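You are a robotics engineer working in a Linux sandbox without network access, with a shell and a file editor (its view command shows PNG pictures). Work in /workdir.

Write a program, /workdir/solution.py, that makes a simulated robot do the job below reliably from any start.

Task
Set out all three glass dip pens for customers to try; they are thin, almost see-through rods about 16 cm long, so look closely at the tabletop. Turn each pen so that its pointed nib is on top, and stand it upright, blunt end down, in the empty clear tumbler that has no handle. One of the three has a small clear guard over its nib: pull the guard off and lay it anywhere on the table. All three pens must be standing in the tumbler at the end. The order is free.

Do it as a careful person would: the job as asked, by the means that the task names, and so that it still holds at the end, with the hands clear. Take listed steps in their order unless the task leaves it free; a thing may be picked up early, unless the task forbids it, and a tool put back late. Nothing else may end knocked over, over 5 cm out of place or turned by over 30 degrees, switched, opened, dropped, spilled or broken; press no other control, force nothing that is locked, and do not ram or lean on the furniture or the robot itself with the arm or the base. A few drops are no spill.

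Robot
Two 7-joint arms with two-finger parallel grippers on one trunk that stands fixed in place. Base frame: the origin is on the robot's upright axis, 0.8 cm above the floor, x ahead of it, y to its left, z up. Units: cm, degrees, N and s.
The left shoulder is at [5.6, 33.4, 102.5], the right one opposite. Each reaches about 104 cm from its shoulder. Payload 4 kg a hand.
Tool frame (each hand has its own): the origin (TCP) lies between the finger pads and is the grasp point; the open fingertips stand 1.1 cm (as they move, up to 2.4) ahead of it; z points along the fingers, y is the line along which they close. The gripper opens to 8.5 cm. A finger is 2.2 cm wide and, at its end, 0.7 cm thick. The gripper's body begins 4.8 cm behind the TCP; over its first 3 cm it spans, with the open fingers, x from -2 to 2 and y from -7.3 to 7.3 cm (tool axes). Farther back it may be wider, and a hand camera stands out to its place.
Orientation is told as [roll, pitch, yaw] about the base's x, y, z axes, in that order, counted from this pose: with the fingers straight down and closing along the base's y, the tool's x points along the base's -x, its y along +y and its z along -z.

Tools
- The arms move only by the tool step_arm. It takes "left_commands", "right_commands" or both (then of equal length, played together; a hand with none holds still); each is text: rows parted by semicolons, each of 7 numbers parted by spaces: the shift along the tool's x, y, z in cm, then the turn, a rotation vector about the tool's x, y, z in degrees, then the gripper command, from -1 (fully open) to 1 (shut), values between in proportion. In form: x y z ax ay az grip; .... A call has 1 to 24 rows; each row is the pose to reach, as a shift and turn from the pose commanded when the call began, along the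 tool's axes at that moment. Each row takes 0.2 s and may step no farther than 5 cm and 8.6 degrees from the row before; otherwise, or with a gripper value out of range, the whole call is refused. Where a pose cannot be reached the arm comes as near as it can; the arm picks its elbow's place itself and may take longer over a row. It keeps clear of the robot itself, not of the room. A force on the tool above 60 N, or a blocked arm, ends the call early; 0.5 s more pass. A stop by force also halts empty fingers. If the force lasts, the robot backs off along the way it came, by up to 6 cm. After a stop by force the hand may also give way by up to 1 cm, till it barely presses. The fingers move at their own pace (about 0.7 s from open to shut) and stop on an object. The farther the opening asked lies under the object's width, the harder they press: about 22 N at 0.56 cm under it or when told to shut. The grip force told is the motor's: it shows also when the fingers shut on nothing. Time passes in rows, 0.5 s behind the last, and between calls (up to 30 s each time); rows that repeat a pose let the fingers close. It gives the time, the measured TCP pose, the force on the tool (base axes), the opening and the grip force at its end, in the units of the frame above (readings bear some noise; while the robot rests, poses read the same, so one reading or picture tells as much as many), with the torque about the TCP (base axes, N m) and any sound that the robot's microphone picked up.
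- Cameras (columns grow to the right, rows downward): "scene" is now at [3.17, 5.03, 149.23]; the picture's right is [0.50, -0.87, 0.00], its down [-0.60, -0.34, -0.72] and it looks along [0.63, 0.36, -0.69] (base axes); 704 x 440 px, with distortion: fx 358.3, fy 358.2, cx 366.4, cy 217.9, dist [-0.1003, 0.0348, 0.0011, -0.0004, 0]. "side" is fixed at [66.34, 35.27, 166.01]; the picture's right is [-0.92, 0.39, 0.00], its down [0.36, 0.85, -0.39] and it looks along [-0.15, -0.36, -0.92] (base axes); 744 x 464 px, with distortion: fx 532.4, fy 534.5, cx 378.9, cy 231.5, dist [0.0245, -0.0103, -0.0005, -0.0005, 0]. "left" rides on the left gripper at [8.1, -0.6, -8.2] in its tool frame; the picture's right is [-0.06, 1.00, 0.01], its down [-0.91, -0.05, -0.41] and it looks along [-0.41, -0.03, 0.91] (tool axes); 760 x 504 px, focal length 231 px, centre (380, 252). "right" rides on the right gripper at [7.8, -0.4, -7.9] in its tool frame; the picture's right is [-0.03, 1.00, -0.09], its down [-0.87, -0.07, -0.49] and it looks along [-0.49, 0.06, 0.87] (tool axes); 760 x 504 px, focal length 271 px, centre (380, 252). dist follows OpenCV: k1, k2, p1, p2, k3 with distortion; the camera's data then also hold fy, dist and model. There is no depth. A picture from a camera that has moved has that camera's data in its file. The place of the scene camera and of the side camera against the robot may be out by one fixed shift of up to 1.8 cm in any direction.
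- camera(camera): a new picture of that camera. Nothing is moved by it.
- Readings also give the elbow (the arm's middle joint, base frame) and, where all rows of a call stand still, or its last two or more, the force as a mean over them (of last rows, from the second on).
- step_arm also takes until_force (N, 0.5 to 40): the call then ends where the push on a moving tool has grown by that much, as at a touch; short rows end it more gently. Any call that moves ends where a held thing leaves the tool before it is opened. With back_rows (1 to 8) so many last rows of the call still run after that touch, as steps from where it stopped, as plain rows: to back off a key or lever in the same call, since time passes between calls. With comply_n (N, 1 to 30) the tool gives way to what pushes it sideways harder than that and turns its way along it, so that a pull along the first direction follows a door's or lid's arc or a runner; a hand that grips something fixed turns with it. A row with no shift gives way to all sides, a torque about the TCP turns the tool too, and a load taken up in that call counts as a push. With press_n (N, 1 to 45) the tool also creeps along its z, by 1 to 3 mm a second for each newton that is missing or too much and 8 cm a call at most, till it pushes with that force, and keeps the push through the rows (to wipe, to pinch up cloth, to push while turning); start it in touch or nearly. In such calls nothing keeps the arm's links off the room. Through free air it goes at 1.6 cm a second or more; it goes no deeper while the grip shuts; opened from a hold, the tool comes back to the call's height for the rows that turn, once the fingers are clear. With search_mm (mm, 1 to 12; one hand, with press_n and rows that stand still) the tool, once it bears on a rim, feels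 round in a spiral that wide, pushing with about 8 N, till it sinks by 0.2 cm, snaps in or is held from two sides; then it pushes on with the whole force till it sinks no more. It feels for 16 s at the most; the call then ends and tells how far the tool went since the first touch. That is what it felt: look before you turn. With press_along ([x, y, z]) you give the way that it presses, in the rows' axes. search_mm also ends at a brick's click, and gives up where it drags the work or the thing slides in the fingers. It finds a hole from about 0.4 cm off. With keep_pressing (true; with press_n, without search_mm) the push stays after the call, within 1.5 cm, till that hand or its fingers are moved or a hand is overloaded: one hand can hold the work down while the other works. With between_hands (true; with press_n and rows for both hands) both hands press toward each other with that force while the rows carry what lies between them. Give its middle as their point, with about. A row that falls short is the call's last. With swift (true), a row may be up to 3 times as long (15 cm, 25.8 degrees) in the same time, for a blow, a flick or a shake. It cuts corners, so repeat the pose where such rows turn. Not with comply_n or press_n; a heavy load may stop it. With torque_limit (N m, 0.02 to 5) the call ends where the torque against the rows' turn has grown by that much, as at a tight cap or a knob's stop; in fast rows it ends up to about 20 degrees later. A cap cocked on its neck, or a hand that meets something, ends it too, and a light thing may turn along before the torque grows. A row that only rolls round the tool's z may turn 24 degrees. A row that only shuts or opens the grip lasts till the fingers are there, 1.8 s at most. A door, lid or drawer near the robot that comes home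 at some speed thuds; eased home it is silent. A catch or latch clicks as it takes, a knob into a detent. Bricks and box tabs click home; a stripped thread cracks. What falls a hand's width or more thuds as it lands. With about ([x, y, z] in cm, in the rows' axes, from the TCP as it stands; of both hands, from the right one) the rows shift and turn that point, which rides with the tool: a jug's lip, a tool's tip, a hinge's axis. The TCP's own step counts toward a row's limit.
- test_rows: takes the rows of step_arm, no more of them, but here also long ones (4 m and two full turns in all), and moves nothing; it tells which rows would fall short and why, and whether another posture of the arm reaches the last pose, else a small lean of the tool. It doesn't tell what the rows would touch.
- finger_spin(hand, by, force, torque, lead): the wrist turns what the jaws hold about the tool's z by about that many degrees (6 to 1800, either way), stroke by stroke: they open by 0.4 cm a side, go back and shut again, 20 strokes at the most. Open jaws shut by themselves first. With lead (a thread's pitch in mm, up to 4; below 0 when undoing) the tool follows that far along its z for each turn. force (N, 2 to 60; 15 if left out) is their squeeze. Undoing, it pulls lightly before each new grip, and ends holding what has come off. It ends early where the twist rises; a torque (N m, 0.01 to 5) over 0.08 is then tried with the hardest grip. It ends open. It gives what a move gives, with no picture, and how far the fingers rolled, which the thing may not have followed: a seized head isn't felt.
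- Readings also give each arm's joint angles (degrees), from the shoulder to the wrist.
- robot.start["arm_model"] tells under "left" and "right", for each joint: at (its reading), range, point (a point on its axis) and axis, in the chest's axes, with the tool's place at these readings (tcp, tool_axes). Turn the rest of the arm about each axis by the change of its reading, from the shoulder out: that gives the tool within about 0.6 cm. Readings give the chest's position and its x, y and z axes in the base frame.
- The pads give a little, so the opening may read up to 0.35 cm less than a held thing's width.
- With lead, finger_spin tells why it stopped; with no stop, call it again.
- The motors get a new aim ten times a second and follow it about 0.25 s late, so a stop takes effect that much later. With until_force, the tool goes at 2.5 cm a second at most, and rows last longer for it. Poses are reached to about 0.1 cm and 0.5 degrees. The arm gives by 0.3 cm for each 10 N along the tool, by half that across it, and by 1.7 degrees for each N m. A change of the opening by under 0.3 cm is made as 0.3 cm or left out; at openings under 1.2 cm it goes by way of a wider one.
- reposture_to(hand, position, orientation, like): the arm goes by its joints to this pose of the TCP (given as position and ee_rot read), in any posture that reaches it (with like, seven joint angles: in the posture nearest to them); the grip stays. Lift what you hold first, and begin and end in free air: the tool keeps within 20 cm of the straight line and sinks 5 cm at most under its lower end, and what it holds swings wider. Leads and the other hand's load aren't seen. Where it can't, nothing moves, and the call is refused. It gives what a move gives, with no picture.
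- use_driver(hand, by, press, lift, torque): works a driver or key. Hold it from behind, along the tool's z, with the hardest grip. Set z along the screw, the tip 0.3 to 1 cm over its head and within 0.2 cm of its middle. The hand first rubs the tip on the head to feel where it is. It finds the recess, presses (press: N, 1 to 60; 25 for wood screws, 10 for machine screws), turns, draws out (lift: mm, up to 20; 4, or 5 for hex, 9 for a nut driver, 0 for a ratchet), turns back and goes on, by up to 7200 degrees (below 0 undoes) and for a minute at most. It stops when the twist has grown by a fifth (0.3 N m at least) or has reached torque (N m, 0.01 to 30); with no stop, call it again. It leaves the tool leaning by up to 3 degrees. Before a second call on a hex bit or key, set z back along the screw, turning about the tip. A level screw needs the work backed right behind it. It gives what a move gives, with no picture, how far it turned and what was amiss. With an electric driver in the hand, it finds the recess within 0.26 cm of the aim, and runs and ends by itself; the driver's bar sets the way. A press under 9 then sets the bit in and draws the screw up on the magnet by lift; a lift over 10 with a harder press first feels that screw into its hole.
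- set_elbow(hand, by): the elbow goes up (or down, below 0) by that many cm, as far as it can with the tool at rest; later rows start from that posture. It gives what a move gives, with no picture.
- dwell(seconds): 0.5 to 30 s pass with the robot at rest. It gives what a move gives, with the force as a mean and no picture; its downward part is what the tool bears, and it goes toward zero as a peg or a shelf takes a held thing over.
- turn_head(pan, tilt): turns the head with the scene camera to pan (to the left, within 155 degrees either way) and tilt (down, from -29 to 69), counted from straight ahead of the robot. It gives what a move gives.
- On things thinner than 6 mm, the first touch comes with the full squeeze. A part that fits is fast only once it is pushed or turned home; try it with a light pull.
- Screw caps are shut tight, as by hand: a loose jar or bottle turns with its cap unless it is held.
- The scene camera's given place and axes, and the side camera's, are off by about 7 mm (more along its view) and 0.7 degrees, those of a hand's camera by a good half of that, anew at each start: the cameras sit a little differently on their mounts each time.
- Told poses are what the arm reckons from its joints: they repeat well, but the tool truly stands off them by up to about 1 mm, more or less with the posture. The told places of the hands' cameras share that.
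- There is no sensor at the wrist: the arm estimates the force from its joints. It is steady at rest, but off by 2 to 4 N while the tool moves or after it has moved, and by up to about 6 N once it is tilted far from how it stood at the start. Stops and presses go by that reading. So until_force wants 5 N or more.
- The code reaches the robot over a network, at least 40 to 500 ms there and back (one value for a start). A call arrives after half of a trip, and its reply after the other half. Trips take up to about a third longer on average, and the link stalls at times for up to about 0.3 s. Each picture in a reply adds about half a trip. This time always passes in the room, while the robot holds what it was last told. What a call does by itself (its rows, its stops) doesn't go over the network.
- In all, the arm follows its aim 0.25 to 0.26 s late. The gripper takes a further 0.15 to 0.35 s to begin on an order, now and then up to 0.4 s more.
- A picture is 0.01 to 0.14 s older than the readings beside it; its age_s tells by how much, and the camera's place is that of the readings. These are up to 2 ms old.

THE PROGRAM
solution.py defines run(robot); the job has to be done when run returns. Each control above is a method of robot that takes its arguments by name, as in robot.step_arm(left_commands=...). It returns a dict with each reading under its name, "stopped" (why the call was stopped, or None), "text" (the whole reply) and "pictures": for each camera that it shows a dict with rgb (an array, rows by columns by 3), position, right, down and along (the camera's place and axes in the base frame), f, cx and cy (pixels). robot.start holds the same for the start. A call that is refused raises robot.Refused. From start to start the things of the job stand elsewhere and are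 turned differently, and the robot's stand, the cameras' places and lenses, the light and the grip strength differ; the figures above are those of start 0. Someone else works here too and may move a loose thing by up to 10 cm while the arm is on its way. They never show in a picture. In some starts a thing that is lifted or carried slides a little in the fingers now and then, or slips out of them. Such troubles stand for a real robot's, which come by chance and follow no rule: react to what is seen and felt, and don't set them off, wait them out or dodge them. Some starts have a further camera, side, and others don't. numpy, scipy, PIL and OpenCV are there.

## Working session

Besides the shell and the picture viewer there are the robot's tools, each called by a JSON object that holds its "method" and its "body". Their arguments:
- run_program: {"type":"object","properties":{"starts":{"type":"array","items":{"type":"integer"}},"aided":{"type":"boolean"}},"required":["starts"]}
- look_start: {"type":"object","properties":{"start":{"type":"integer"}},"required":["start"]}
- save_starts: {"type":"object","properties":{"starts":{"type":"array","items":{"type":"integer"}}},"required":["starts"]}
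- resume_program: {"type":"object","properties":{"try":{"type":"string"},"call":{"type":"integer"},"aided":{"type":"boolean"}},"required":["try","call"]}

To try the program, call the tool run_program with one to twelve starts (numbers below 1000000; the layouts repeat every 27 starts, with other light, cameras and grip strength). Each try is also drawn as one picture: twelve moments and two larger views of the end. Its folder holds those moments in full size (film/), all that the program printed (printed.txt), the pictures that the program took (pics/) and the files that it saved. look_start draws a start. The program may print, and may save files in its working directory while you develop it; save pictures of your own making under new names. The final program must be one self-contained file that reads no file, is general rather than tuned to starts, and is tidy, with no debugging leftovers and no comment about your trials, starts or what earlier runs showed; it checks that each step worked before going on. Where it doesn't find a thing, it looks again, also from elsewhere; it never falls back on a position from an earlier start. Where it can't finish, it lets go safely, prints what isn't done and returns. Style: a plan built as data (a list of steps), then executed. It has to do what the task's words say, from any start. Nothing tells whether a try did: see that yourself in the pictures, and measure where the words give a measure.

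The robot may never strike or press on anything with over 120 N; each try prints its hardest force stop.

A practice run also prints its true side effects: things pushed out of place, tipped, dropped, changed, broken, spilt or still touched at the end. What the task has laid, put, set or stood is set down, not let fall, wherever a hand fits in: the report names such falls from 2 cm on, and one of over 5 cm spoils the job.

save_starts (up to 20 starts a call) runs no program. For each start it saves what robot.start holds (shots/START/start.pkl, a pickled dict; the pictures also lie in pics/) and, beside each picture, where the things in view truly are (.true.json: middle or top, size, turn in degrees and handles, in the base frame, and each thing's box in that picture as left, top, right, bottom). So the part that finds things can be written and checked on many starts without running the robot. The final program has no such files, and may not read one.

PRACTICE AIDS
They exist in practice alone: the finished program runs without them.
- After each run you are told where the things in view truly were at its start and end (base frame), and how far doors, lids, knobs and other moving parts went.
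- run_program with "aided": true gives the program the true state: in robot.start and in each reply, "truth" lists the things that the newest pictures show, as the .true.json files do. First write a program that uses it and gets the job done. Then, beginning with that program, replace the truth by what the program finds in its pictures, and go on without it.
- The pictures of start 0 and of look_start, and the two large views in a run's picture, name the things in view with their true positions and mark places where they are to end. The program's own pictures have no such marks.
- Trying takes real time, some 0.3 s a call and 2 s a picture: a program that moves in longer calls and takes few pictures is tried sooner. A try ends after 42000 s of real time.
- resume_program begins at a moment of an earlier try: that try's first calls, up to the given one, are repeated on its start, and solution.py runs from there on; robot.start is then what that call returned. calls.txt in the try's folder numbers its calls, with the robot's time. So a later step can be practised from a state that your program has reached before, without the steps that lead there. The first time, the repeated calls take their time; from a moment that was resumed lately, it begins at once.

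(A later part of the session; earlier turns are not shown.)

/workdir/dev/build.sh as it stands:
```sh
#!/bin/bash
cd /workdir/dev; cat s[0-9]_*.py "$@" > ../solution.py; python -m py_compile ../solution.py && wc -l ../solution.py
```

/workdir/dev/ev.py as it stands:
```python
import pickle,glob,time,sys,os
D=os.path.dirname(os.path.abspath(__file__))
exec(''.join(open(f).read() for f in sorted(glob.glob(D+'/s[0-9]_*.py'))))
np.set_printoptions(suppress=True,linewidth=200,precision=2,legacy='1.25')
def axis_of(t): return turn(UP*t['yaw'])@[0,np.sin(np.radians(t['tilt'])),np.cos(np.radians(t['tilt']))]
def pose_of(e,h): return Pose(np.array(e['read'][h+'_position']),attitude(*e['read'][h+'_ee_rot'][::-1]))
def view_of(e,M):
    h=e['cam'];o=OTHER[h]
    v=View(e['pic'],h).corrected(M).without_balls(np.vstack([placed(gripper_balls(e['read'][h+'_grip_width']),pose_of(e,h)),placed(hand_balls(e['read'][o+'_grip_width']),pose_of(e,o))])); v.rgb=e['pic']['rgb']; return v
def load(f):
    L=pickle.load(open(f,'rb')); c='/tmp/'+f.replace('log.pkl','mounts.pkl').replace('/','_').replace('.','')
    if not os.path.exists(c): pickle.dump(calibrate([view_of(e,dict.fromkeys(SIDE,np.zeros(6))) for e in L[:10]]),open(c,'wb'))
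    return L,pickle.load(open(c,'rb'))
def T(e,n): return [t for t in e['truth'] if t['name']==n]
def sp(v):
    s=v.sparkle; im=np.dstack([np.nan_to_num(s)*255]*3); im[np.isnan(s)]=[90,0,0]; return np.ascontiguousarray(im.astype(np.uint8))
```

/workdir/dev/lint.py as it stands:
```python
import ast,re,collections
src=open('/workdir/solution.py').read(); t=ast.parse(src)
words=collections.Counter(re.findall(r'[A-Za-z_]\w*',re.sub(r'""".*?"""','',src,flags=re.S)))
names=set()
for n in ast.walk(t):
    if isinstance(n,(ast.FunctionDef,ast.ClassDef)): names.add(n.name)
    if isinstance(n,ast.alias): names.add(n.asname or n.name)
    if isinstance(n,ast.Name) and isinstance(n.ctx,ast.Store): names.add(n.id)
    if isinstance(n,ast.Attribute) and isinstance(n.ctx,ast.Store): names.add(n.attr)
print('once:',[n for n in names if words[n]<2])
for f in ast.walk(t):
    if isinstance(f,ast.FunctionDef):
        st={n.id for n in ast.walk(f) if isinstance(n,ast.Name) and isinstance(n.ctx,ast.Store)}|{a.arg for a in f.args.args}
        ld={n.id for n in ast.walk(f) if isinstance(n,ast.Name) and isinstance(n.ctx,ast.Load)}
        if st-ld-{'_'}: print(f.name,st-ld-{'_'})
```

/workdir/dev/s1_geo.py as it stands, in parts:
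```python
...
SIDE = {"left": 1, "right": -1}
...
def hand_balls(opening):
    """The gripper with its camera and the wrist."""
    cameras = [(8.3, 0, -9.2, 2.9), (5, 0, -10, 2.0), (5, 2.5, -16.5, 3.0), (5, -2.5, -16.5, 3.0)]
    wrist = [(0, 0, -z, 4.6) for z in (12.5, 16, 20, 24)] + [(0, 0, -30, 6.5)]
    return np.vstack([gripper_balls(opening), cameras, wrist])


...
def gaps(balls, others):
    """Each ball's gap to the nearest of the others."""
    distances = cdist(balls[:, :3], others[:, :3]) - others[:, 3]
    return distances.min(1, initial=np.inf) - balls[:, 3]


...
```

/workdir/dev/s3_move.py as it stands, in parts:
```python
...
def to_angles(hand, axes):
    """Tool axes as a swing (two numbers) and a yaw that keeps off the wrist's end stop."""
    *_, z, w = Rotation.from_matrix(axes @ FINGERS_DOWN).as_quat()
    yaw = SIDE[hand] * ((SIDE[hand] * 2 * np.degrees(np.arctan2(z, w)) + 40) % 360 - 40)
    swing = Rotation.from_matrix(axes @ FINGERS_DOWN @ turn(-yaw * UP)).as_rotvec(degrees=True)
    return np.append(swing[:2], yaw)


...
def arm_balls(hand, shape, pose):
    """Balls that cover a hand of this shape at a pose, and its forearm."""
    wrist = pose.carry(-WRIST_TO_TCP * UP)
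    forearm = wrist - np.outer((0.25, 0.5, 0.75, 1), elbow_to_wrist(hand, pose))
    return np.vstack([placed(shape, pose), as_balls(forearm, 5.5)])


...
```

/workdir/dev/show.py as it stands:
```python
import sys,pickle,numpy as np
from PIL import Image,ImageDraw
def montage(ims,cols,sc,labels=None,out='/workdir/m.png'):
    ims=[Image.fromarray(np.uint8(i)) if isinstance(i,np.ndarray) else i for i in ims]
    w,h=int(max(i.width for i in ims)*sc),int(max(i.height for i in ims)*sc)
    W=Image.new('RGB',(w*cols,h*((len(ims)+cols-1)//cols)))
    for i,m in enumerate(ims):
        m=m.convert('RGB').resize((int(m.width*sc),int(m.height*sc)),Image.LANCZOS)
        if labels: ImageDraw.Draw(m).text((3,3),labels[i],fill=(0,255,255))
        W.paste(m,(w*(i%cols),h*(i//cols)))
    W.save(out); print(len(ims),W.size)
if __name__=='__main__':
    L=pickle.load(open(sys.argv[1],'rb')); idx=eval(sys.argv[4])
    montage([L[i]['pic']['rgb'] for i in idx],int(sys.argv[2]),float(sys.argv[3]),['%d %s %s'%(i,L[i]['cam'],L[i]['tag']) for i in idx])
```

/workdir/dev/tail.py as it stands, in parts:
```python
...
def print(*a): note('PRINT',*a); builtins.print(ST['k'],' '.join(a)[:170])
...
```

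```bash
cd /workdir/dev; grep -n -B5 -A10 "fell" ../runs/020_start86/out.txt | cut -c1-220 | head -40; grep -h "  !" ../runs/020*/out.txt ../runs/019*/out.txt | cut -d'!' -f2 | cut -c1-150 | sort | uniq -c; for s in 65 66; do grep -c standing ../runs/020_start$s/out.txt; grep "ins az\|held right" ../runs/020_start$s/out.txt | cut -c1-150; done; python - <<'E'
from ev import *
L=pickle.load(open('../runs/020_start86/log.pkl','rb'))
for i,e in enumerate(L):
    if e['tag'].startswith('stand') and e['cam']=='left':
        r=e['read']; print(i,e['k']); B={}
        for h in SIDE:
            p=pose_of(e,h); B[h]=arm_balls(h,hand_balls(2),p); print('  ',h,p.place,to_angles(h,p.axes),'elbow',r[h+'_elbow'],'model',B[h][-1,:3])
        print('   gap',gaps(B['left'],B['right']).min())
E
```

```text
69-149 274.6 hand the pen over
70-152 283.4   take right 0.99 [0.2, 0.0, 0.0] [3.3, 0.4, -5.1]
71-154 286.4 stand it in the tumbler
72-155 290.0   ins az120 l13 foot [-0.25  0.43] back 120
73-158 302.7   ! ['left hand out of reach, approached as far as the arm can: row 1 (row 1: the arm would meet the other arm; short by 0.8 cm and 1.0 degrees)']
74:158 302.7 PRINT Could not stand it in the tumbler: the left hand fell 3.9 cm short.
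75-160 309.5   ins az135 l13 foot [-0.35  0.35] back 120
76-164 315.9   rim [ 61.62 -32.31  88.07] [ 0.02  0.   -0.01] []
77-164 315.9     fit pen 2.44 0.46
78-164 315.9   held right pen 0.46 dbutt [-0.21  0.27  0.1 ] dnib [-0.05 -0.1   0.  ] 
79-168 327.4   feel right True pad 10.89 butt 1.54
80-170 332.1 clear the left hand
81-171 337.1 see that all pens stand
82-177 346.1   rim [ 61.6  -32.29  88.07] [-0.02  0.02  0.  ] []
83-177 346.1   standing ['az-88 l36 m0.64 ', 'az126 l36 m0.67 ', 'az-160 l37 m0.66 ']
84-177 346.1 clear the right hand
     20  ['heard: pop']
      1  ['left hand out of reach, approached as far as the arm can: row 1 (row 1: the arm would meet the other arm; short by 0.8 cm and 1.0 degrees)']
      1  ['left hand out of reach, approached as far as the arm can: row 2 (row 2: the arm would meet the other arm; short by 0.8 cm and 1.0 degrees)']
3
63 109.2   ins az-90 l24 foot [0. 1.] back 90
68 122.6   held right pen 0.68 dbutt [0.11 0.17 0.07] dnib [ 0.12 -0.06  0.07] 
109 196.9   ins az-165 l13 foot [-0.48 -0.13] back 90
114 211.3   held right pen 0.64 dbutt [-0.16  0.1  -0.04] dnib [ 0.11 -0.04 -0.21] 
155 286.7   ins az150 l13 foot [-0.43  0.25] back 90
160 300.0   held right pen 0.6 dbutt [-0.06  0.24  0.04] dnib [ 0.1  -0.09 -0.05] 
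3
63 119.8   ins az-105 l17 foot [0. 0.] back 90
68 133.7   held right pen 0.61 dbutt [-0.06  0.17  0.04] dnib [ 0.02 -0.06 -0.01] 
108 214.8   ins az180 l13 foot [-0.5  0. ] back 90
113 229.2   held right pen 0.55 dbutt [-0.11  0.03 -0.  ] dnib [-0.07 -0.01 -0.03] 
154 313.0   ins az15 l6 foot [1.45 0.39] back 150
159 327.1   held right pen 0.58 dbutt [0.01 0.03 0.14] dnib [ 0.09 -0.01  0.09] 
20 67
   left [ 53.31 -31.06  94.48] [-21.98 -51.44 134.08] elbow [7.11, -3.0, 124.2] model [ 19.14   3.08 129.05]
   right [ 61.78 -40.06 102.12] [ -8.    -0.31 -89.88] elbow [30.4, -35.79, 136.61] model [ 30.49 -34.21 136.72]
   gap 5.881064060165466
33 113
   left [ 46.19 -34.6   91.11] [-22.05 -51.88 134.49] elbow [3.41, -3.91, 122.49] model [ 15.46  -0.09 126.75]
   right [ 56.04 -33.12 103.33] [-28.67 -11.44 -93.28] elbow [22.9, -29.52, 140.9] model [ 22.24 -27.61 140.97]
   gap 6.699986993812049
46 163
   left [ 29.72 -15.25 108.04] [  0.52 -35.45  54.71] elbow [17.89, 14.89, 138.51] model [  8.15  14.85 140.43]
   right [ 57.19 -27.7  103.1 ] [-37.66 -25.06 -61.54] elbow [22.3, -24.59, 140.39] model [ 21.64 -23.53 140.42]
   gap 2.636317995270698
```

```bash
cd /workdir/dev; ./build.sh; python lint.py; awk 'length>100' ../solution.py | wc -l; grep -n -i "truth\|pickle\|open(\|debug\|FAULT" ../solution.py | grep -v "fault(\|fault,\|fault)" ; sed -n '/- the plan/,$p' ../solution.py; md5sum ../solution.py
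```

```text
1356 ../solution.py
once: ['run']
0
771:        self.random = np.random.default_rng(0)
# ---------------------------------------------------------------- the plan

ATTEMPTS = 12


@dataclass
class Step:
    title: str
    action: callable
    arguments: tuple = ()
    only_if: callable = None
    again_if: callable = None


def plan_free_hands(job):
    """Empty hands make way first; then the others lay down what they hold."""
    plan = []
    for hand in sorted(("right", "left"), key=lambda hand: job.arms.load[hand] is not None):
        if job.arms.load[hand]:
            plan.append(Step(f"empty the {hand} hand", job.set_down, (hand,)))
        plan.append(Step(f"clear the {hand} hand", job.park, (hand,)))
    return plan if job.world.table else []


def plan_let_go(job):
    return [Step(f"let go with the {hand} hand", job.let_go, (hand,))
            for hand in SIDE if job.arms.load[hand]]


def plan_survey(job):
    return plan_free_hands(job) + [Step("look over the table", job.survey)]


def plan_pens(job):
    """The guarded pen comes first, then the others from the tumbler outward."""
    world, plan = job.world, []
    pens = sorted(world.lying, key=lambda pen: (pen.kind == "pen", norm(pen.middle() - world.rim)))
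    for count, pen in enumerate(pens, len(world.standing) + 1):
        plan += [Step("pick up a pen", job.pick_up, (pen,)),
                 Step("hold it out", job.hold_out),
                 Step("examine its nib", job.examine_nib),
                 Step("pull off the guard", job.pull_guard, only_if=job.has_guarded_pen),
                 Step("lay down the guard", job.lay_guard, only_if=job.right_hand_is_full),
                 Step("hand the pen over", job.hand_over),
                 Step("stand it in the tumbler", job.stand_pen, again_if=job.right_hand_is_full),
                 Step("clear the left hand", job.park, ("left",))]
        if count < PEN_COUNT:
            plan.append(Step("see that it stands", job.count_pens, (count,)))
    return plan + [Step("see that all pens stand", job.count_pens, (PEN_COUNT,)),
                   Step("clear the right hand", job.park, ("right",))]


def perform(step, job):
    """Tells whether a step worked, at once or, where it may be repeated, the second time."""
    for _ in range(2):
        try:
            if step.only_if is None or step.only_if():
                step.action(*step.arguments)
            return True
        except (Trouble, job.arms.robot.Refused) as trouble:
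            print(f"Could not {step.title}: {trouble}.")
            job.world.variety = min(job.world.variety + 2, 6)
            if step.again_if is None or not step.again_if():
                break
    return False


def execute(plan, job):
    """Carry out the steps up to the first that fails. Tells whether all of them worked."""
    return all(perform(step, job) for step in plan)


def run(robot):
    job = Job(robot)
    for _ in range(ATTEMPTS):
        if execute(plan_survey(job), job) and execute(plan_pens(job), job):
            print("All three pens stand in the tumbler.")
            break
    else:
        if not execute(plan_free_hands(job), job):
            execute(plan_let_go(job), job)
        print(f"Not finished: {len(job.world.standing)} of the three pens are seen in the tumbler.")
    if not job.guard_is_off:
        print("Not done: the guard wasn't pulled off.")
    elif job.world.guard is None:
        print("The guard is off, but it slipped from the hand before it was laid down.")
7016de1da67b98cdc21c08d4c28bdd06  ../solution.py
```

{"method": "run_program", "body": {"starts": [17,18,19,20,21,22,23,24,25,26]}}

```text
start 17: the program ran to its end; ended at 759 s after 382 calls; force stops 0; side effects: none; picture: runs/021_start17/film.png
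truly, at the start (base frame, cm): glass pen middle [61.4, 11.9, 79.5], turned 178.0 degrees; rinse glass middle [69.2, -42.4, 83.3], turned -132.0 degrees; glass pen middle [57.4, 12.0, 79.5], turned 178.0 degrees; glass pen middle [65.4, 11.8, 79.5], turned 178.0 degrees; nib guard middle [61.1, 4.6, 79.7], turned 178.0 degrees
truly, at the end (base frame, cm): glass pen middle [67.9, -44.0, 86.6], turned 152.0 degrees; rinse glass middle [69.2, -42.4, 83.3], turned -132.0 degrees; glass pen middle [71.1, -40.2, 88.1], turned -76.0 degrees; glass pen middle [71.0, -43.4, 86.6], turned -108.0 degrees; pen box middle [73.2, 36.5, 80.8], turned -92.0 degrees; pen box middle [72.9, 32.0, 80.8], turned -92.0 degrees; pen box middle [73.7, 41.0, 80.8], turned -92.0 degrees; pen box lid middle [73.2, 36.5, 80.1], turned -92.0 degrees; pen box lid middle [72.9, 32.0, 80.1], turned -92.0 degrees; pen box lid middle [73.7, 41.0, 80.1], turned -92.0 degrees; pen box middle [73.3, 45.7, 80.8], turned -92.0 degrees; pen box lid middle [73.3, 45.7, 80.1], turned -92.0 degrees; pen box middle [73.9, 50.8, 80.8], turned -96.0 degrees; pen box lid middle [73.9, 50.8, 80.1], turned -96.0 degrees; maple letter set middle [69.4, 58.2, 81.0], turned -93.0 degrees; maple letter set middle [69.7, 58.1, 80.7], turned -93.0 degrees
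truly, parts that move: ink pad lid turns from 0 (shut) to 120 (open) degrees: -0 at the start, -0 to -0 on the way, -0 at the end; parcel scale tare button slides from 0 (shut) to 2 (open) mm: -0 at the start, -0 to -0 on the way, -0 at the end; top stock unit drawer slides from 0 (shut) to 515 (open) mm: 0 at the start, 0 to 0 on the way, 0 at the end; second stock unit drawer slides from 0 (shut) to 515 (open) mm: 0 at the start, 0 to 0 on the way, 0 at the end; top supply unit drawer slides from 0 (shut) to 515 (open) mm: 0 at the start, 0 to 0 on the way, 0 at the end; bath start key slides from 0 (shut) to 3 (open) mm: -0 at the start, -0 to -0 on the way, -0 at the end; printer power switch slides from 0 (shut) to 10 (open) mm: 0 at the start, 0 to 0 on the way, 0 at the end; print key slides from 0 (shut) to 3 (open) mm: -0 at the start, -0 to -0 on the way, -0 at the end
Could not stand it in the tumbler: the left hand fell 3.8 cm short.
Could not stand it in the tumbler: the left hand fell 4.0 cm short.
Could not stand it in the tumbler: the left hand fell 5.1 cm short.
Could not stand it in the tumbler: the left hand fell 11.7 cm short.
Could not stand it in the tumbler: the left hand fell 1.3 cm short.
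Could not stand it in the tumbler: the left hand fell 1.1 cm short.
All three pens stand in the tumbler.

start 18: the program ran to its end; ended at 283 s after 169 calls; force stops 0; side effects: none; picture: runs/021_start18/film.png
truly, at the start (base frame, cm): glass pen middle [61.8, 4.5, 80.9], turned 173.0 degrees; rinse glass middle [61.3, -18.3, 84.7], turned -94.0 degrees; glass pen middle [57.8, 5.0, 80.9], turned 173.0 degrees; glass pen middle [65.8, 4.1, 80.9], turned 173.0 degrees; nib guard middle [60.9, -2.7, 81.1], turned 173.0 degrees; pen box middle [74.7, 23.6, 82.2], turned -96.0 degrees
truly, at the end (base frame, cm): glass pen middle [61.5, -20.3, 88.0], turned -173.0 degrees; rinse glass middle [61.3, -18.3, 84.7], turned -94.0 degrees; glass pen middle [59.7, -16.9, 88.1], turned -94.0 degrees; glass pen middle [59.6, -19.7, 88.1], turned -131.0 degrees; price card middle [64.9, 58.3, 83.4], turned -93.0 degrees; pen box middle [76.4, 37.3, 82.2], turned -97.0 degrees; pen box middle [76.4, 32.5, 82.2], turned -97.0 degrees; pen box middle [75.6, 28.1, 82.2], turned -97.0 degrees; maple letter set middle [73.5, 50.0, 82.5], turned -98.0 degrees; pen box lid middle [76.4, 37.3, 81.5], turned -97.0 degrees; pen box lid middle [76.4, 32.5, 81.5], turned -97.0 degrees; maple letter set middle [73.8, 49.9, 82.1], turned -98.0 degrees; pen box lid middle [75.6, 28.1, 81.5], turned -97.0 degrees; maple letter set middle [73.5, 50.0, 81.8], turned -99.0 degrees; pen box middle [74.7, 23.6, 82.2], turned -96.0 degrees; pen box middle [77.5, 42.3, 82.2], turned -101.0 degrees
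truly, parts that move: ink pad lid turns from 0 (shut) to 120 (open) degrees: -0 at the start, -0 to -0 on the way, -0 at the end; top stock unit drawer slides from 0 (shut) to 515 (open) mm: 0 at the start, 0 to 0 on the way, 0 at the end; bath start key slides from 0 (shut) to 3 (open) mm: -0 at the start, -0 to -0 on the way, -0 at the end; bath timer dial turns from 0 (shut) to 180 (open) degrees: 0 at the start, 0 to 0 on the way, 0 at the end
All three pens stand in the tumbler.

start 19: the program ran to its end; ended at 301 s after 169 calls; force stops 0; side effects: none; picture: runs/021_start19/film.png
truly, at the start (base frame, cm): glass pen middle [58.9, 21.7, 81.3], turned -174.0 degrees; rinse glass middle [69.8, 5.3, 85.2], turned -69.0 degrees; glass pen middle [54.9, 21.3, 81.3], turned -174.0 degrees; glass pen middle [62.9, 22.1, 81.3], turned -174.0 degrees; nib guard middle [59.6, 14.5, 81.6], turned -174.0 degrees
truly, at the end (base frame, cm): glass pen middle [71.1, 3.8, 88.5], turned -134.0 degrees; rinse glass middle [69.8, 5.3, 85.2], turned -69.0 degrees; glass pen middle [67.7, 6.0, 88.5], turned -115.0 degrees; glass pen middle [68.9, 3.5, 88.5], turned -133.0 degrees; pen box middle [67.6, 43.2, 82.7], turned -84.0 degrees; pen box lid middle [67.6, 43.2, 82.0], turned -84.0 degrees; pen box middle [67.3, 47.7, 82.7], turned -84.0 degrees; pen box lid middle [67.3, 47.7, 82.0], turned -84.0 degrees; pen box middle [67.1, 52.2, 82.7], turned -84.0 degrees; pen box lid middle [67.1, 52.2, 82.0], turned -84.0 degrees; pen box middle [66.1, 56.9, 82.7], turned -84.0 degrees; pen box lid middle [66.1, 56.9, 82.0], turned -84.0 degrees; price card middle [78.5, 55.4, 89.4], turned -84.0 degrees; ink bottle cap middle [85.9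, 47.5, 95.6], turned -74.0 degrees; pen box middle [66.0, 62.0, 82.7], turned -88.0 degrees; price card middle [84.6, 56.7, 101.0], turned -87.0 degrees
truly, parts that move: ink pad lid turns from 0 (shut) to 120 (open) degrees: -0 at the start, -0 to -0 on the way, -0 at the end; top stock unit drawer slides from 0 (shut) to 515 (open) mm: 0 at the start, 0 to 0 on the way, 0 at the end; parcel scale tare button slides from 0 (shut) to 2 (open) mm: -0 at the start, -0 to -0 on the way, -0 at the end; second stock unit drawer slides from 0 (shut) to 515 (open) mm: 0 at the start, 0 to 0 on the way, 0 at the end; bath timer dial turns from 0 (shut) to 180 (open) degrees: 0 at the start, 0 to 0 on the way, 0 at the end
All three pens stand in the tumbler.

start 20: the program ran to its end; ended at 327 s after 169 calls; force stops 0; side effects: none; picture: runs/021_start20/film.png
truly, at the start (base frame, cm): glass pen middle [60.3, 20.4, 79.9], turned -174.0 degrees; rinse glass middle [74.0, 9.0, 83.8], turned -11.0 degrees; glass pen middle [56.3, 20.0, 79.9], turned -174.0 degrees; glass pen middle [64.3, 20.8, 79.9], turned -174.0 degrees; pen box middle [68.8, 41.9, 81.2], turned -84.0 degrees; pen box middle [68.4, 46.5, 81.2], turned -84.0 degrees; pen box lid middle [68.8, 41.9, 80.6], turned -84.0 degrees; pen box lid middle [68.4, 46.5, 80.6], turned -84.0 degrees; pen box middle [68.2, 51.0, 81.2], turned -84.0 degrees; pen box lid middle [68.2, 51.0, 80.6], turned -84.0 degrees; pen box middle [67.1, 55.6, 81.2], turned -84.0 degrees; pen box lid middle [67.1, 55.6, 80.6], turned -84.0 degrees; pen box middle [67.0, 60.7, 81.2], turned -88.0 degrees; price card middle [79.6, 54.3, 88.0], turned -84.0 degrees; pen box lid middle [67.0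, 60.7, 80.6], turned -88.0 degrees; maple letter set middle [61.4, 67.3, 81.5], turned -85.0 degrees
truly, at the end (base frame, cm): glass pen middle [75.4, 7.4, 87.1], turned -101.0 degrees; rinse glass middle [74.0, 9.0, 83.8], turned -11.0 degrees; glass pen middle [71.9, 9.3, 87.1], turned -98.0 degrees; glass pen middle [73.4, 7.0, 87.1], turned -155.0 degrees; pen box middle [68.8, 41.9, 81.2], turned -84.0 degrees; pen box lid middle [68.8, 41.9, 80.6], turned -84.0 degrees; pen box middle [68.4, 46.5, 81.2], turned -84.0 degrees; pen box lid middle [68.4, 46.5, 80.6], turned -84.0 degrees; pen box middle [68.2, 51.0, 81.2], turned -84.0 degrees; pen box lid middle [68.2, 51.0, 80.6], turned -84.0 degrees; pen box middle [67.1, 55.6, 81.2], turned -84.0 degrees; pen box lid middle [67.1, 55.6, 80.6], turned -84.0 degrees; price card middle [79.6, 54.3, 88.0], turned -84.0 degrees; ink bottle cap middle [87.1, 46.4, 94.1], turned -74.0 degrees; pen box middle [67.0, 60.7, 81.2], turned -88.0 degrees; price card middle [85.8, 55.7, 99.3], turned -87.0 degrees
truly, parts that move: ink pad lid turns from 0 (shut) to 120 (open) degrees: -0 at the start, -0 to -0 on the way, -0 at the end; top stock unit drawer slides from 0 (shut) to 515 (open) mm: 0 at the start, 0 to 0 on the way, 0 at the end; parcel scale tare button slides from 0 (shut) to 2 (open) mm: -0 at the start, -0 to -0 on the way, -0 at the end; second stock unit drawer slides from 0 (shut) to 515 (open) mm: 0 at the start, 0 to 0 on the way, 0 at the end; bath timer dial turns from 0 (shut) to 180 (open) degrees: 0 at the start, 0 to 0 on the way, 0 at the end
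All three pens stand in the tumbler.

start 21: the program ran to its end; ended at 333 s after 171 calls; force stops 0; side effects: none; picture: runs/021_start21/film.png
truly, at the start (base frame, cm): glass pen middle [67.2, 19.2, 79.4], turned -178.0 degrees; rinse glass middle [76.1, -0.3, 83.3], turned -74.0 degrees; glass pen middle [63.2, 19.1, 79.4], turned -178.0 degrees; glass pen middle [71.2, 19.3, 79.4], turned -178.0 degrees
truly, at the end (base frame, cm): glass pen middle [76.9, -2.2, 86.6], turned 163.0 degrees; rinse glass middle [76.1, -0.3, 83.3], turned -74.0 degrees; glass pen middle [75.6, 1.7, 86.6], turned 6.0 degrees; glass pen middle [74.3, -1.4, 86.6], turned -113.0 degrees; pen box middle [77.4, 39.4, 80.8], turned -89.0 degrees; pen box lid middle [77.4, 39.4, 80.1], turned -89.0 degrees; pen box middle [77.5, 44.5, 80.8], turned -88.0 degrees; pen box lid middle [77.5, 44.5, 80.1], turned -88.0 degrees; pen box middle [77.6, 49.0, 80.8], turned -88.0 degrees; pen box lid middle [77.6, 49.0, 80.1], turned -88.0 degrees; nib guard middle [70.0, -13.9, 79.5], turned -180.0 degrees; pen box middle [77.0, 53.7, 80.8], turned -88.0 degrees; pen box lid middle [77.0, 53.7, 80.1], turned -88.0 degrees; pen box middle [77.3, 58.8, 80.8], turned -92.0 degrees; pen box lid middle [77.3, 58.8, 80.1], turned -92.0 degrees
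truly, parts that move: ink pad lid turns from 0 (shut) to 120 (open) degrees: -0 at the start, -0 to -0 on the way, -0 at the end; parcel scale tare button slides from 0 (shut) to 2 (open) mm: -0 at the start, -0 to -0 on the way, -0 at the end; top stock unit drawer slides from 0 (shut) to 515 (open) mm: 0 at the start, 0 to 0 on the way, 0 at the end; second stock unit drawer slides from 0 (shut) to 515 (open) mm: 0 at the start, 0 to 0 on the way, 0 at the end; cupboard door turns from 0 (shut) to 108 (open) degrees: 0 at the start, 0 to 0 on the way, 0 at the end; bath timer dial turns from 0 (shut) to 180 (open) degrees: 0 at the start, 0 to 0 on the way, 0 at the end; bath start key slides from 0 (shut) to 3 (open) mm: -0 at the start, -0 to -0 on the way, -0 at the end
All three pens stand in the tumbler.

start 22: the program ran to its end; ended at 312 s after 174 calls; force stops 0; side effects: none; picture: runs/021_start22/film.png
truly, at the start (base frame, cm): glass pen middle [60.3, 16.2, 81.2], turned -175.0 degrees; rinse glass middle [62.6, -29.8, 85.0], turned -13.0 degrees; glass pen middle [56.3, 15.8, 81.2], turned -175.0 degrees; glass pen middle [64.3, 16.5, 81.2], turned -175.0 degrees; nib guard middle [61.0, 8.9, 81.4], turned -175.0 degrees; pen box middle [69.2, 37.1, 82.5], turned -86.0 degrees; pen box lid middle [69.2, 37.1, 81.8], turned -86.0 degrees
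truly, at the end (base frame, cm): glass pen middle [63.0, -31.8, 88.4], turned 167.0 degrees; rinse glass middle [62.6, -29.8, 85.0], turned -13.0 degrees; glass pen middle [61.0, -31.2, 88.4], turned 151.0 degrees; glass pen middle [61.0, -28.5, 88.4], turned -135.0 degrees; pen box middle [69.2, 37.1, 82.5], turned -86.0 degrees; pen box middle [68.9, 42.1, 82.5], turned -85.0 degrees; pen box lid middle [69.2, 37.1, 81.8], turned -86.0 degrees; pen box lid middle [68.9, 42.1, 81.8], turned -85.0 degrees; pen box middle [68.8, 46.6, 82.5], turned -85.0 degrees; pen box lid middle [68.8, 46.6, 81.8], turned -85.0 degrees; pen box middle [67.8, 51.2, 82.5], turned -85.0 degrees; pen box lid middle [67.8, 51.2, 81.8], turned -85.0 degrees; pen box middle [67.8, 56.4, 82.5], turned -89.0 degrees; price card middle [80.2, 49.7, 89.2], turned -85.0 degrees; pen box lid middle [67.8, 56.4, 81.8], turned -89.0 degrees; ink bottle cap middle [87.6, 41.7, 95.4], turned -75.0 degrees
truly, parts that move: top stock unit drawer slides from 0 (shut) to 515 (open) mm: 0 at the start, 0 to 0 on the way, 0 at the end; ink pad lid turns from 0 (shut) to 120 (open) degrees: -0 at the start, -0 to -0 on the way, -0 at the end; second stock unit drawer slides from 0 (shut) to 515 (open) mm: 0 at the start, 0 to 0 on the way, 0 at the end; parcel scale tare button slides from 0 (shut) to 2 (open) mm: -0 at the start, -0 to -0 on the way, -0 at the end
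All three pens stand in the tumbler.

start 23: the program ran to its end; ended at 326 s after 169 calls; force stops 0; side effects: none; picture: runs/021_start23/film.png
truly, at the start (base frame, cm): glass pen middle [65.5, 11.7, 81.3], turned 176.0 degrees; rinse glass middle [69.8, -25.1, 85.1], turned -161.0 degrees; glass pen middle [61.5, 12.0, 81.3], turned 176.0 degrees; glass pen middle [69.5, 11.4, 81.3], turned 176.0 degrees; nib guard middle [65.0, 4.4, 81.5], turned 176.0 degrees
truly, at the end (base frame, cm): glass pen middle [68.9, -27.0, 88.5], turned 167.0 degrees; rinse glass middle [69.8, -25.1, 85.1], turned -161.0 degrees; glass pen middle [70.7, -23.2, 88.5], turned -121.0 degrees; glass pen middle [71.7, -25.8, 88.5], turned -107.0 degrees; pen box middle [77.8, 31.4, 82.6], turned -94.0 degrees; pen box middle [78.2, 35.9, 82.6], turned -94.0 degrees; pen box lid middle [77.8, 31.4, 81.9], turned -94.0 degrees; pen box lid middle [78.2, 35.9, 81.9], turned -94.0 degrees; pen box middle [78.9, 40.3, 82.6], turned -94.0 degrees; pen box lid middle [78.9, 40.3, 81.9], turned -94.0 degrees; pen box middle [78.7, 45.1, 82.6], turned -94.0 degrees; pen box lid middle [78.7, 45.1, 81.9], turned -94.0 degrees; pen box middle [79.5, 50.1, 82.6], turned -98.0 degrees; maple letter set middle [75.2, 57.7, 83.0], turned -95.0 degrees; pen box lid middle [79.5, 50.1, 81.9], turned -98.0 degrees; price card middle [66.3, 65.6, 83.8], turned -90.0 degrees
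truly, parts that move: ink pad lid turns from 0 (shut) to 120 (open) degrees: -0 at the start, -0 to -0 on the way, -0 at the end; parcel scale tare button slides from 0 (shut) to 2 (open) mm: -0 at the start, -0 to -0 on the way, -0 at the end; top stock unit drawer slides from 0 (shut) to 515 (open) mm: 0 at the start, 0 to 0 on the way, 0 at the end; second stock unit drawer slides from 0 (shut) to 515 (open) mm: 0 at the start, 0 to 0 on the way, 0 at the end; print key slides from 0 (shut) to 3 (open) mm: -0 at the start, -0 to -0 on the way, -0 at the end; bath timer dial turns from 0 (shut) to 180 (open) degrees: 0 at the start, 0 to 0 on the way, 0 at the end; bath lid turns from 0 (shut) to 105 (open) degrees: -0 at the start, -0 to -0 on the way, -0 at the end; bath start key slides from 0 (shut) to 3 (open) mm: -0 at the start, -0 to -0 on the way, -0 at the end
All three pens stand in the tumbler.

start 24: the program ran to its end; ended at 368 s after 176 calls; force stops 0; side effects: none; picture: runs/021_start24/film.png
truly, at the start (base frame, cm): glass pen middle [58.7, 17.7, 80.8], turned -174.0 degrees; rinse glass middle [86.0, -26.4, 84.7], turned -124.0 degrees; glass pen middle [54.7, 17.3, 80.8], turned -174.0 degrees; glass pen middle [62.7, 18.2, 80.8], turned -174.0 degrees; nib guard middle [59.5, 10.5, 81.1], turned -174.0 degrees
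truly, at the end (base frame, cm): glass pen middle [85.3, -28.3, 88.0], turned 173.0 degrees; rinse glass middle [86.0, -26.4, 84.7], turned -124.0 degrees; glass pen middle [86.5, -23.5, 89.3], turned -89.0 degrees; glass pen middle [84.1, -25.7, 88.0], turned -123.0 degrees; pen box middle [67.3, 38.4, 82.2], turned -88.0 degrees; pen box middle [66.8, 43.8, 82.2], turned -84.0 degrees; pen box lid middle [67.3, 38.4, 81.5], turned -88.0 degrees; pen box lid middle [66.8, 43.8, 81.5], turned -84.0 degrees; pen box middle [66.6, 48.3, 82.2], turned -84.0 degrees; pen box lid middle [66.6, 48.3, 81.5], turned -84.0 degrees; pen box middle [65.6, 52.9, 82.2], turned -84.0 degrees; pen box lid middle [65.6, 52.9, 81.5], turned -84.0 degrees; price card middle [78.0, 51.6, 88.9], turned -84.0 degrees; pen box middle [65.4, 58.0, 82.2], turned -88.0 degrees; ink bottle cap middle [85.5, 43.7, 95.1], turned -74.0 degrees; ink bottle cap middle [83.9, 49.7, 95.1], turned -56.0 degrees
truly, parts that move: top stock unit drawer slides from 0 (shut) to 515 (open) mm: 0 at the start, 0 to 0 on the way, 0 at the end; ink pad lid turns from 0 (shut) to 120 (open) degrees: -0 at the start, -0 to -0 on the way, -0 at the end; parcel scale tare button slides from 0 (shut) to 2 (open) mm: -0 at the start, -0 to -0 on the way, -0 at the end; print key slides from 0 (shut) to 3 (open) mm: -0 at the start, -0 to -0 on the way, -0 at the end; printer power switch slides from 0 (shut) to 10 (open) mm: 0 at the start, 0 to 0 on the way, 0 at the end; printer lid turns from 0 (shut) to 105 (open) degrees: -0 at the start, -0 to -0 on the way, -0 at the end; bath start key slides from 0 (shut) to 3 (open) mm: -0 at the start, -0 to -0 on the way, -0 at the end; second stock unit drawer slides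 from 0 (shut) to 515 (open) mm: 0 at the start, 0 to 0 on the way, 0 at the end
All three pens stand in the tumbler.

start 25: the program ran to its end; ended at 313 s after 170 calls; force stops 0; side effects: none; picture: runs/021_start25/film.png
truly, at the start (base frame, cm): glass pen middle [63.6, 23.0, 80.2], turned -175.0 degrees; rinse glass middle [64.2, -22.9, 84.1], turned -80.0 degrees; glass pen middle [59.7, 22.6, 80.2], turned -175.0 degrees; glass pen middle [67.6, 23.4, 80.2], turned -175.0 degrees; nib guard middle [64.3, 15.7, 80.5], turned -175.0 degrees
truly, at the end (base frame, cm): glass pen middle [64.3, -24.9, 87.4], turned 176.0 degrees; rinse glass middle [64.2, -22.9, 84.1], turned -80.0 degrees; glass pen middle [62.2, -23.2, 87.4], turned -166.0 degrees; glass pen middle [65.1, -20.4, 87.9], turned -164.0 degrees; pen box middle [72.5, 44.4, 81.5], turned -85.0 degrees; pen box lid middle [72.5, 44.4, 80.9], turned -85.0 degrees; pen box middle [72.2, 48.9, 81.5], turned -85.0 degrees; pen box lid middle [72.2, 48.9, 80.9], turned -85.0 degrees; pen box middle [72.1, 53.4, 81.5], turned -85.0 degrees; pen box lid middle [72.1, 53.4, 80.9], turned -85.0 degrees; pen box middle [71.1, 58.1, 81.5], turned -85.0 degrees; pen box lid middle [71.1, 58.1, 80.9], turned -85.0 degrees; price card middle [83.5, 56.5, 88.3], turned -85.0 degrees; pen box middle [71.1, 63.2, 81.5], turned -89.0 degrees; ink bottle cap middle [90.9, 48.5, 94.4], turned -75.0 degrees; pen box lid middle [71.1, 63.2, 80.9], turned -89.0 degrees
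truly, parts that move: ink pad lid turns from 0 (shut) to 120 (open) degrees: -0 at the start, -0 to -0 on the way, -0 at the end; top stock unit drawer slides from 0 (shut) to 515 (open) mm: 0 at the start, 0 to 0 on the way, 0 at the end; parcel scale tare button slides from 0 (shut) to 2 (open) mm: -0 at the start, -0 to -0 on the way, -0 at the end; second stock unit drawer slides from 0 (shut) to 515 (open) mm: 0 at the start, 0 to 0 on the way, 0 at the end
All three pens stand in the tumbler.

start 26: the program ran to its end; ended at 295 s after 169 calls; force stops 0; side effects: none; picture: runs/021_start26/film.png
truly, at the start (base frame, cm): glass pen middle [69.0, 6.7, 81.4], turned 174.0 degrees; rinse glass middle [67.0, -10.2, 85.2], turned -121.0 degrees; glass pen middle [65.0, 7.1, 81.4], turned 174.0 degrees; glass pen middle [73.0, 6.2, 81.4], turned 174.0 degrees
truly, at the end (base frame, cm): glass pen middle [68.1, -12.0, 88.5], turned 171.0 degrees; rinse glass middle [67.0, -10.2, 85.2], turned -121.0 degrees; glass pen middle [66.1, -12.1, 88.6], turned 166.0 degrees; glass pen middle [65.1, -9.6, 88.5], turned -119.0 degrees; nib guard middle [74.0, -21.6, 81.4], turned -180.0 degrees; price card middle [71.9, 60.5, 83.9], turned -92.0 degrees; pen box middle [82.7, 30.3, 82.7], turned -96.0 degrees; pen box middle [83.5, 34.7, 82.7], turned -96.0 degrees; pen box middle [83.4, 39.5, 82.7], turned -96.0 degrees; pen box middle [82.0, 25.8, 82.7], turned -96.0 degrees; pen box lid middle [82.7, 30.3, 82.0], turned -96.0 degrees; pen box lid middle [83.5, 34.7, 82.0], turned -96.0 degrees; maple letter set middle [80.5, 52.2, 83.1], turned -97.0 degrees; pen box lid middle [83.4, 39.5, 82.0], turned -96.0 degrees; pen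 box lid middle [82.0, 25.8, 82.0], turned -96.0 degrees; pen box middle [84.5, 44.5, 82.7], turned -100.0 degrees
truly, parts that move: ink pad lid turns from 0 (shut) to 120 (open) degrees: -0 at the start, -0 to -0 on the way, -0 at the end; top stock unit drawer slides from 0 (shut) to 515 (open) mm: 0 at the start, 0 to 0 on the way, 0 at the end; second stock unit drawer slides from 0 (shut) to 515 (open) mm: 0 at the start, 0 to 0 on the way, 0 at the end; bath start key slides from 0 (shut) to 3 (open) mm: -0 at the start, -0 to -0 on the way, -0 at the end; bath timer dial turns from 0 (shut) to 180 (open) degrees: 0 at the start, 0 to 0 on the way, 0 at the end
All three pens stand in the tumbler.
```

```bash
cd /workdir/dev; cp ../solution.py final_v1.py; ls ../runs/021_start17/pics | tail -8; cat > endpics.py <<'E'
import sys,glob,json,numpy as np
from PIL import Image
from show import montage
run=sys.argv[1]; T=eval(sys.argv[2]); ims=[];lab=[]
for s,p in T.items():
    f=sorted(glob.glob('../runs/%s_start%d/pics/*_right.png'%(run,s)))
    f=f[-2]; j=json.load(open(f[:-3]+'json')); d=np.array(p)+[0,0,4]-j['position']; z=d@j['along']
    fo=j.get('f') or j.get('focal'); u,v=380+fo*d@j['right']/z,252+fo*d@j['down']/z; r=fo*11/z
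    ims.append(Image.open(f).crop((int(u-r),int(v-r),int(u+r),int(v+r))).resize((380,380),Image.LANCZOS)); lab.append(str(s))
montage(ims,5,1,lab)
E
python endpics.py 021 "{17:(69.2,-42.4,83.3),18:(61.3,-18.3,84.7),19:(69.8,5.3,85.2),20:(74,9,83.8),21:(76.1,-.3,83.3),22:(62.6,-29.8,85),23:(69.8,-25.1,85.1),24:(86,-26.4,84.7),25:(64.2,-22.9,84.1),26:(67,-10.2,85.2)}"; ./build.sh tail.py
```

```text
415_right.json
415_right.png
426_right.json
426_right.png
428_right.json
428_right.png
430_right.json
430_right.png
10 (1900, 760)
1417 ../solution.py
```

View /workdir/m.png

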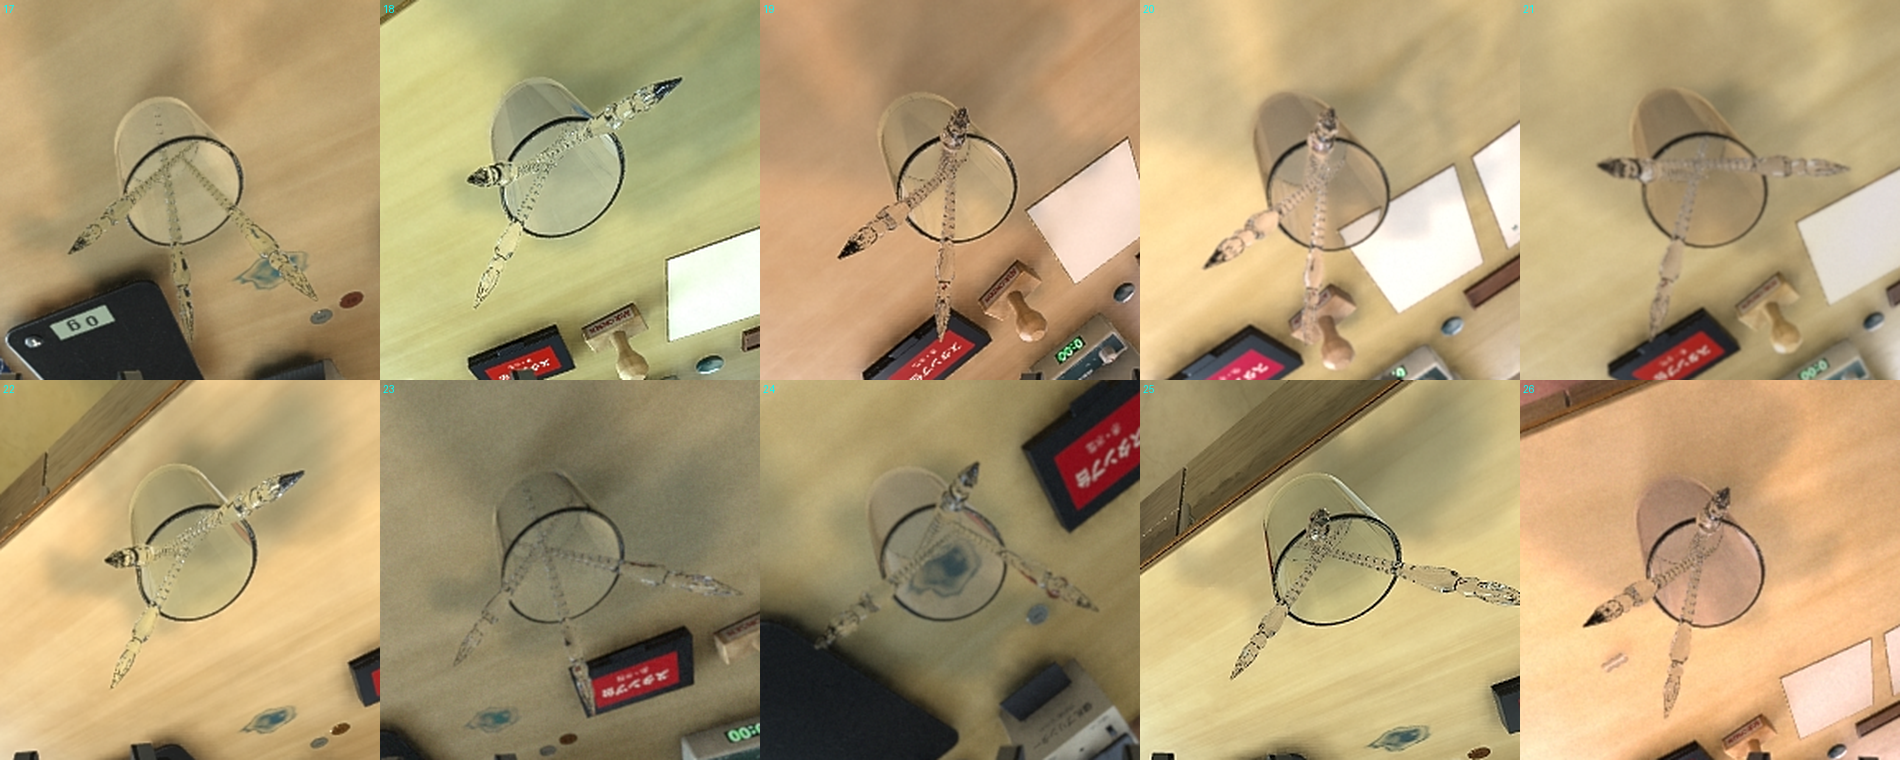

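{"method": "run_program", "body": {"starts": [17], "aided": true}}

```text
start 17: the program ran to its end; ended at 333 s after 180 calls; force stops 0; side effects: none; picture: runs/022_start17/film.png
truly, at the start (base frame, cm): glass pen middle [61.4, 11.9, 79.5], turned 178.0 degrees; rinse glass middle [69.2, -42.4, 83.3], turned -132.0 degrees; glass pen middle [57.4, 12.0, 79.5], turned 178.0 degrees; glass pen middle [65.4, 11.8, 79.5], turned 178.0 degrees; nib guard middle [61.1, 4.6, 79.7], turned 178.0 degrees
truly, at the end (base frame, cm): glass pen middle [70.5, -44.0, 86.6], turned -148.0 degrees; rinse glass middle [69.2, -42.4, 83.3], turned -132.0 degrees; glass pen middle [67.6, -41.0, 86.7], turned -175.0 degrees; glass pen middle [67.6, -43.7, 86.7], turned 110.0 degrees; pen box middle [73.2, 36.5, 80.8], turned -92.0 degrees; pen box middle [72.9, 32.0, 80.8], turned -92.0 degrees; pen box middle [73.7, 41.0, 80.8], turned -92.0 degrees; pen box lid middle [73.2, 36.5, 80.1], turned -92.0 degrees; pen box lid middle [72.9, 32.0, 80.1], turned -92.0 degrees; pen box lid middle [73.7, 41.0, 80.1], turned -92.0 degrees; pen box middle [73.3, 45.7, 80.8], turned -92.0 degrees; pen box lid middle [73.3, 45.7, 80.1], turned -92.0 degrees; pen box middle [73.9, 50.8, 80.8], turned -96.0 degrees; pen box lid middle [73.9, 50.8, 80.1], turned -96.0 degrees; maple letter set middle [69.4, 58.2, 81.0], turned -93.0 degrees; maple letter set middle [69.7, 58.1, 80.7], turned -93.0 degrees
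truly, parts that move: ink pad lid turns from 0 (shut) to 120 (open) degrees: -0 at the start, -0 to -0 on the way, -0 at the end; parcel scale tare button slides from 0 (shut) to 2 (open) mm: -0 at the start, -0 to -0 on the way, -0 at the end; top stock unit drawer slides from 0 (shut) to 515 (open) mm: 0 at the start, 0 to 0 on the way, 0 at the end; second stock unit drawer slides from 0 (shut) to 515 (open) mm: 0 at the start, 0 to 0 on the way, 0 at the end; top supply unit drawer slides from 0 (shut) to 515 (open) mm: 0 at the start, 0 to 0 on the way, 0 at the end; printer lid turns from 0 (shut) to 105 (open) degrees: -0 at the start, -0 to -0 on the way, -0 at the end; hand soap tester pump slides from 0 (shut) to 11 (open) mm: -0 at the start, -0 to -0 on the way, -0 at the end; print key slides from 0 (shut) to 3 (open) mm: -0 at the start, -0 to -0 on the way, -0 at the end
180 All three pens stand in the tumbler.
```

```bash
cd /workdir; ls runs/021_start17; awk '{printf "%s:%s ", $1, substr($4,1,1)} END{print ""}' runs/021_start17/calls.txt | fold -w 4000; sed -n 64,74p runs/021_start17/calls.txt; grep "ins az" runs/022_start17/out.txt
```

```text
calls.txt
film
film.png
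pics
printed.txt
solution.py
1:r 2:r 3:s 4:c 5:s 6:c 7:s 8:c 9:s 10:c 11:s 12:c 13:s 14:s 15:c 16:s 17:c 18:s 19:c 20:s 21:c 22:s 23:c 24:s 25:s 26:c 27:s 28:c 29:s 30:c 31:s 32:c 33:s 34:s 35:s 36:s 37:s 38:s 39:c 40:s 41:s 42:c 43:s 44:s 45:c 46:c 47:s 48:s 49:s 50:s 51:s 52:s 53:s 54:s 55:s 56:s 57:c 58:c 59:s 60:s 61:s 62:s 63:s 64:s 65:s 66:s 67:s 68:s 69:c 70:c 71:s 72:s 73:s 74:s 75:s 76:s 77:s 78:s 79:s 80:c 81:s 82:c 83:s 84:c 85:s 86:c 87:s 88:c 89:s 90:c 91:s 92:c 93:s 94:s 95:s 96:s 97:s 98:s 99:c 100:s 101:s 102:c 103:s 104:s 105:c 106:c 107:s 108:s 109:s 110:s 111:s 112:s 113:s 114:s 115:s 116:s 117:c 118:c 119:s 120:s 121:s 122:s 123:s 124:s 125:s 126:s 127:s 128:c 129:s 130:c 131:s 132:c 133:s 134:c 135:s 136:c 137:s 138:c 139:s 140:c 141:s 142:s 143:s 144:s 145:s 146:s 147:c 148:s 149:s 150:c 151:s 152:s 153:c 154:c 155:s 156:s 157:s 158:s 159:s 160:s 161:s 162:s 163:s 164:s 165:s 166:s 167:s 168:s 169:s 170:s 171:s 172:s 173:s 174:s 175:s 176:s 177:s 178:r 179:r 180:s 181:c 182:s 183:c 184:s 185:c 186:s 187:c 188:s 189:c 190:s 191:s 192:c 193:s 194:c 195:s 196:c 197:s 198:c 199:s 200:c 201:s 202:s 203:c 204:s 205:c 206:s 207:c 208:s 209:c 210:s 211:s 212:s 213:s 214:s 215:s 216:c 217:s 218:s 219:c 220:s 221:s 222:c 223:c 224:s 225:s 226:s 227:s 228:s 229:s 230:s 231:s 232:s 233:s 234:s 235:s 236:s 237:s 238:s 239:s 240:s 241:s 242:s 243:s 244:r 245:r 246:s 247:c 248:s 249:c 250:s 251:c 252:s 253:c 254:s 255:c 256:s 257:s 258:c 259:s 260:c 261:s 262:c 263:s 264:c 265:s 266:c 267:s 268:s 269:c 270:s 271:c 272:s 273:c 274:s 275:c 276:s 277:s 278:s 279:s 280:s 281:s 282:c 283:s 284:s 285:c 286:s 287:s 288:c 289:c 290:s 291:s 292:s 293:s 294:s 295:s 296:s 297:s 298:s 299:s 300:s 301:s 302:s 303:s 304:s 305:s 306:s 307:s 308:s 309:s 310:r 311:r 312:s 313:c 314:s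 315:c 316:s 317:c 318:s 319:c 320:s 321:c 322:s 323:s 324:c 325:s 326:c 327:s 328:c 329:s 330:c 331:s 332:c 333:s 334:s 335:c 336:s 337:c 338:s 339:c 340:s 341:c 342:s 343:s 344:s 345:s 346:s 347:s 348:c 349:s 350:s 351:c 352:s 353:s 354:c 355:c 356:s 357:s 358:s 359:s 360:s 361:s 362:s 363:s 364:s 365:s 366:c 367:c 368:s 369:s 370:s 371:s 372:s 373:s 374:s 375:s 376:s 377:c 378:s 379:c 380:s 381:c 382:s 
64 101.3 s step_arm
65 108.5 s step_arm
66 109.7 s step_arm
67 115.2 s step_arm
68 116.5 s step_arm
69 116.6 s camera
70 116.8 s camera
71 118.1 s step_arm
72 122.5 s step_arm
73 125.8 s step_arm
74 126.8 s step_arm
64 99.6   ins az-60 l17 foot [0. 0.] back 120
112 193.9   ins az-150 l17 foot [0. 0.] back 60
160 285.9   ins az150 l9 foot [-0.87  0.5 ] back 90
```

```bash
cd /workdir; awk 'NR>=155&&NR<=177 || NR>=224&&NR<=243{printf "%s:%.1f ", $1, $2-p} {p=$2}' runs/021_start17/calls.txt; cat > solution.py <<'E'
def run(robot):
    s=robot.start
    print([l for l in s['text'].split('\n') if 'reach' in l or 'short' in l])
    for h in ('left','right'): print(h,[s[h+k] for k in ('_position','_ee_rot','_elbow','_joint angles')])
E
```

```text
155:3.4 156:2.6 157:1.5 158:1.2 159:1.6 160:3.2 161:5.6 162:0.8 163:5.6 164:1.0 165:5.4 166:1.3 167:1.0 168:6.4 169:1.1 170:6.2 171:1.2 172:4.7 173:2.4 174:1.0 175:1.5 176:1.8 177:4.8 224:3.6 225:2.7 226:1.2 227:1.2 228:1.6 229:3.8 230:5.1 231:6.9 232:5.5 233:1.0 234:5.7 235:0.9 236:6.2 237:0.8 238:4.8 239:2.6 240:1.0 241:1.2 242:1.8 243:5.1 
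```

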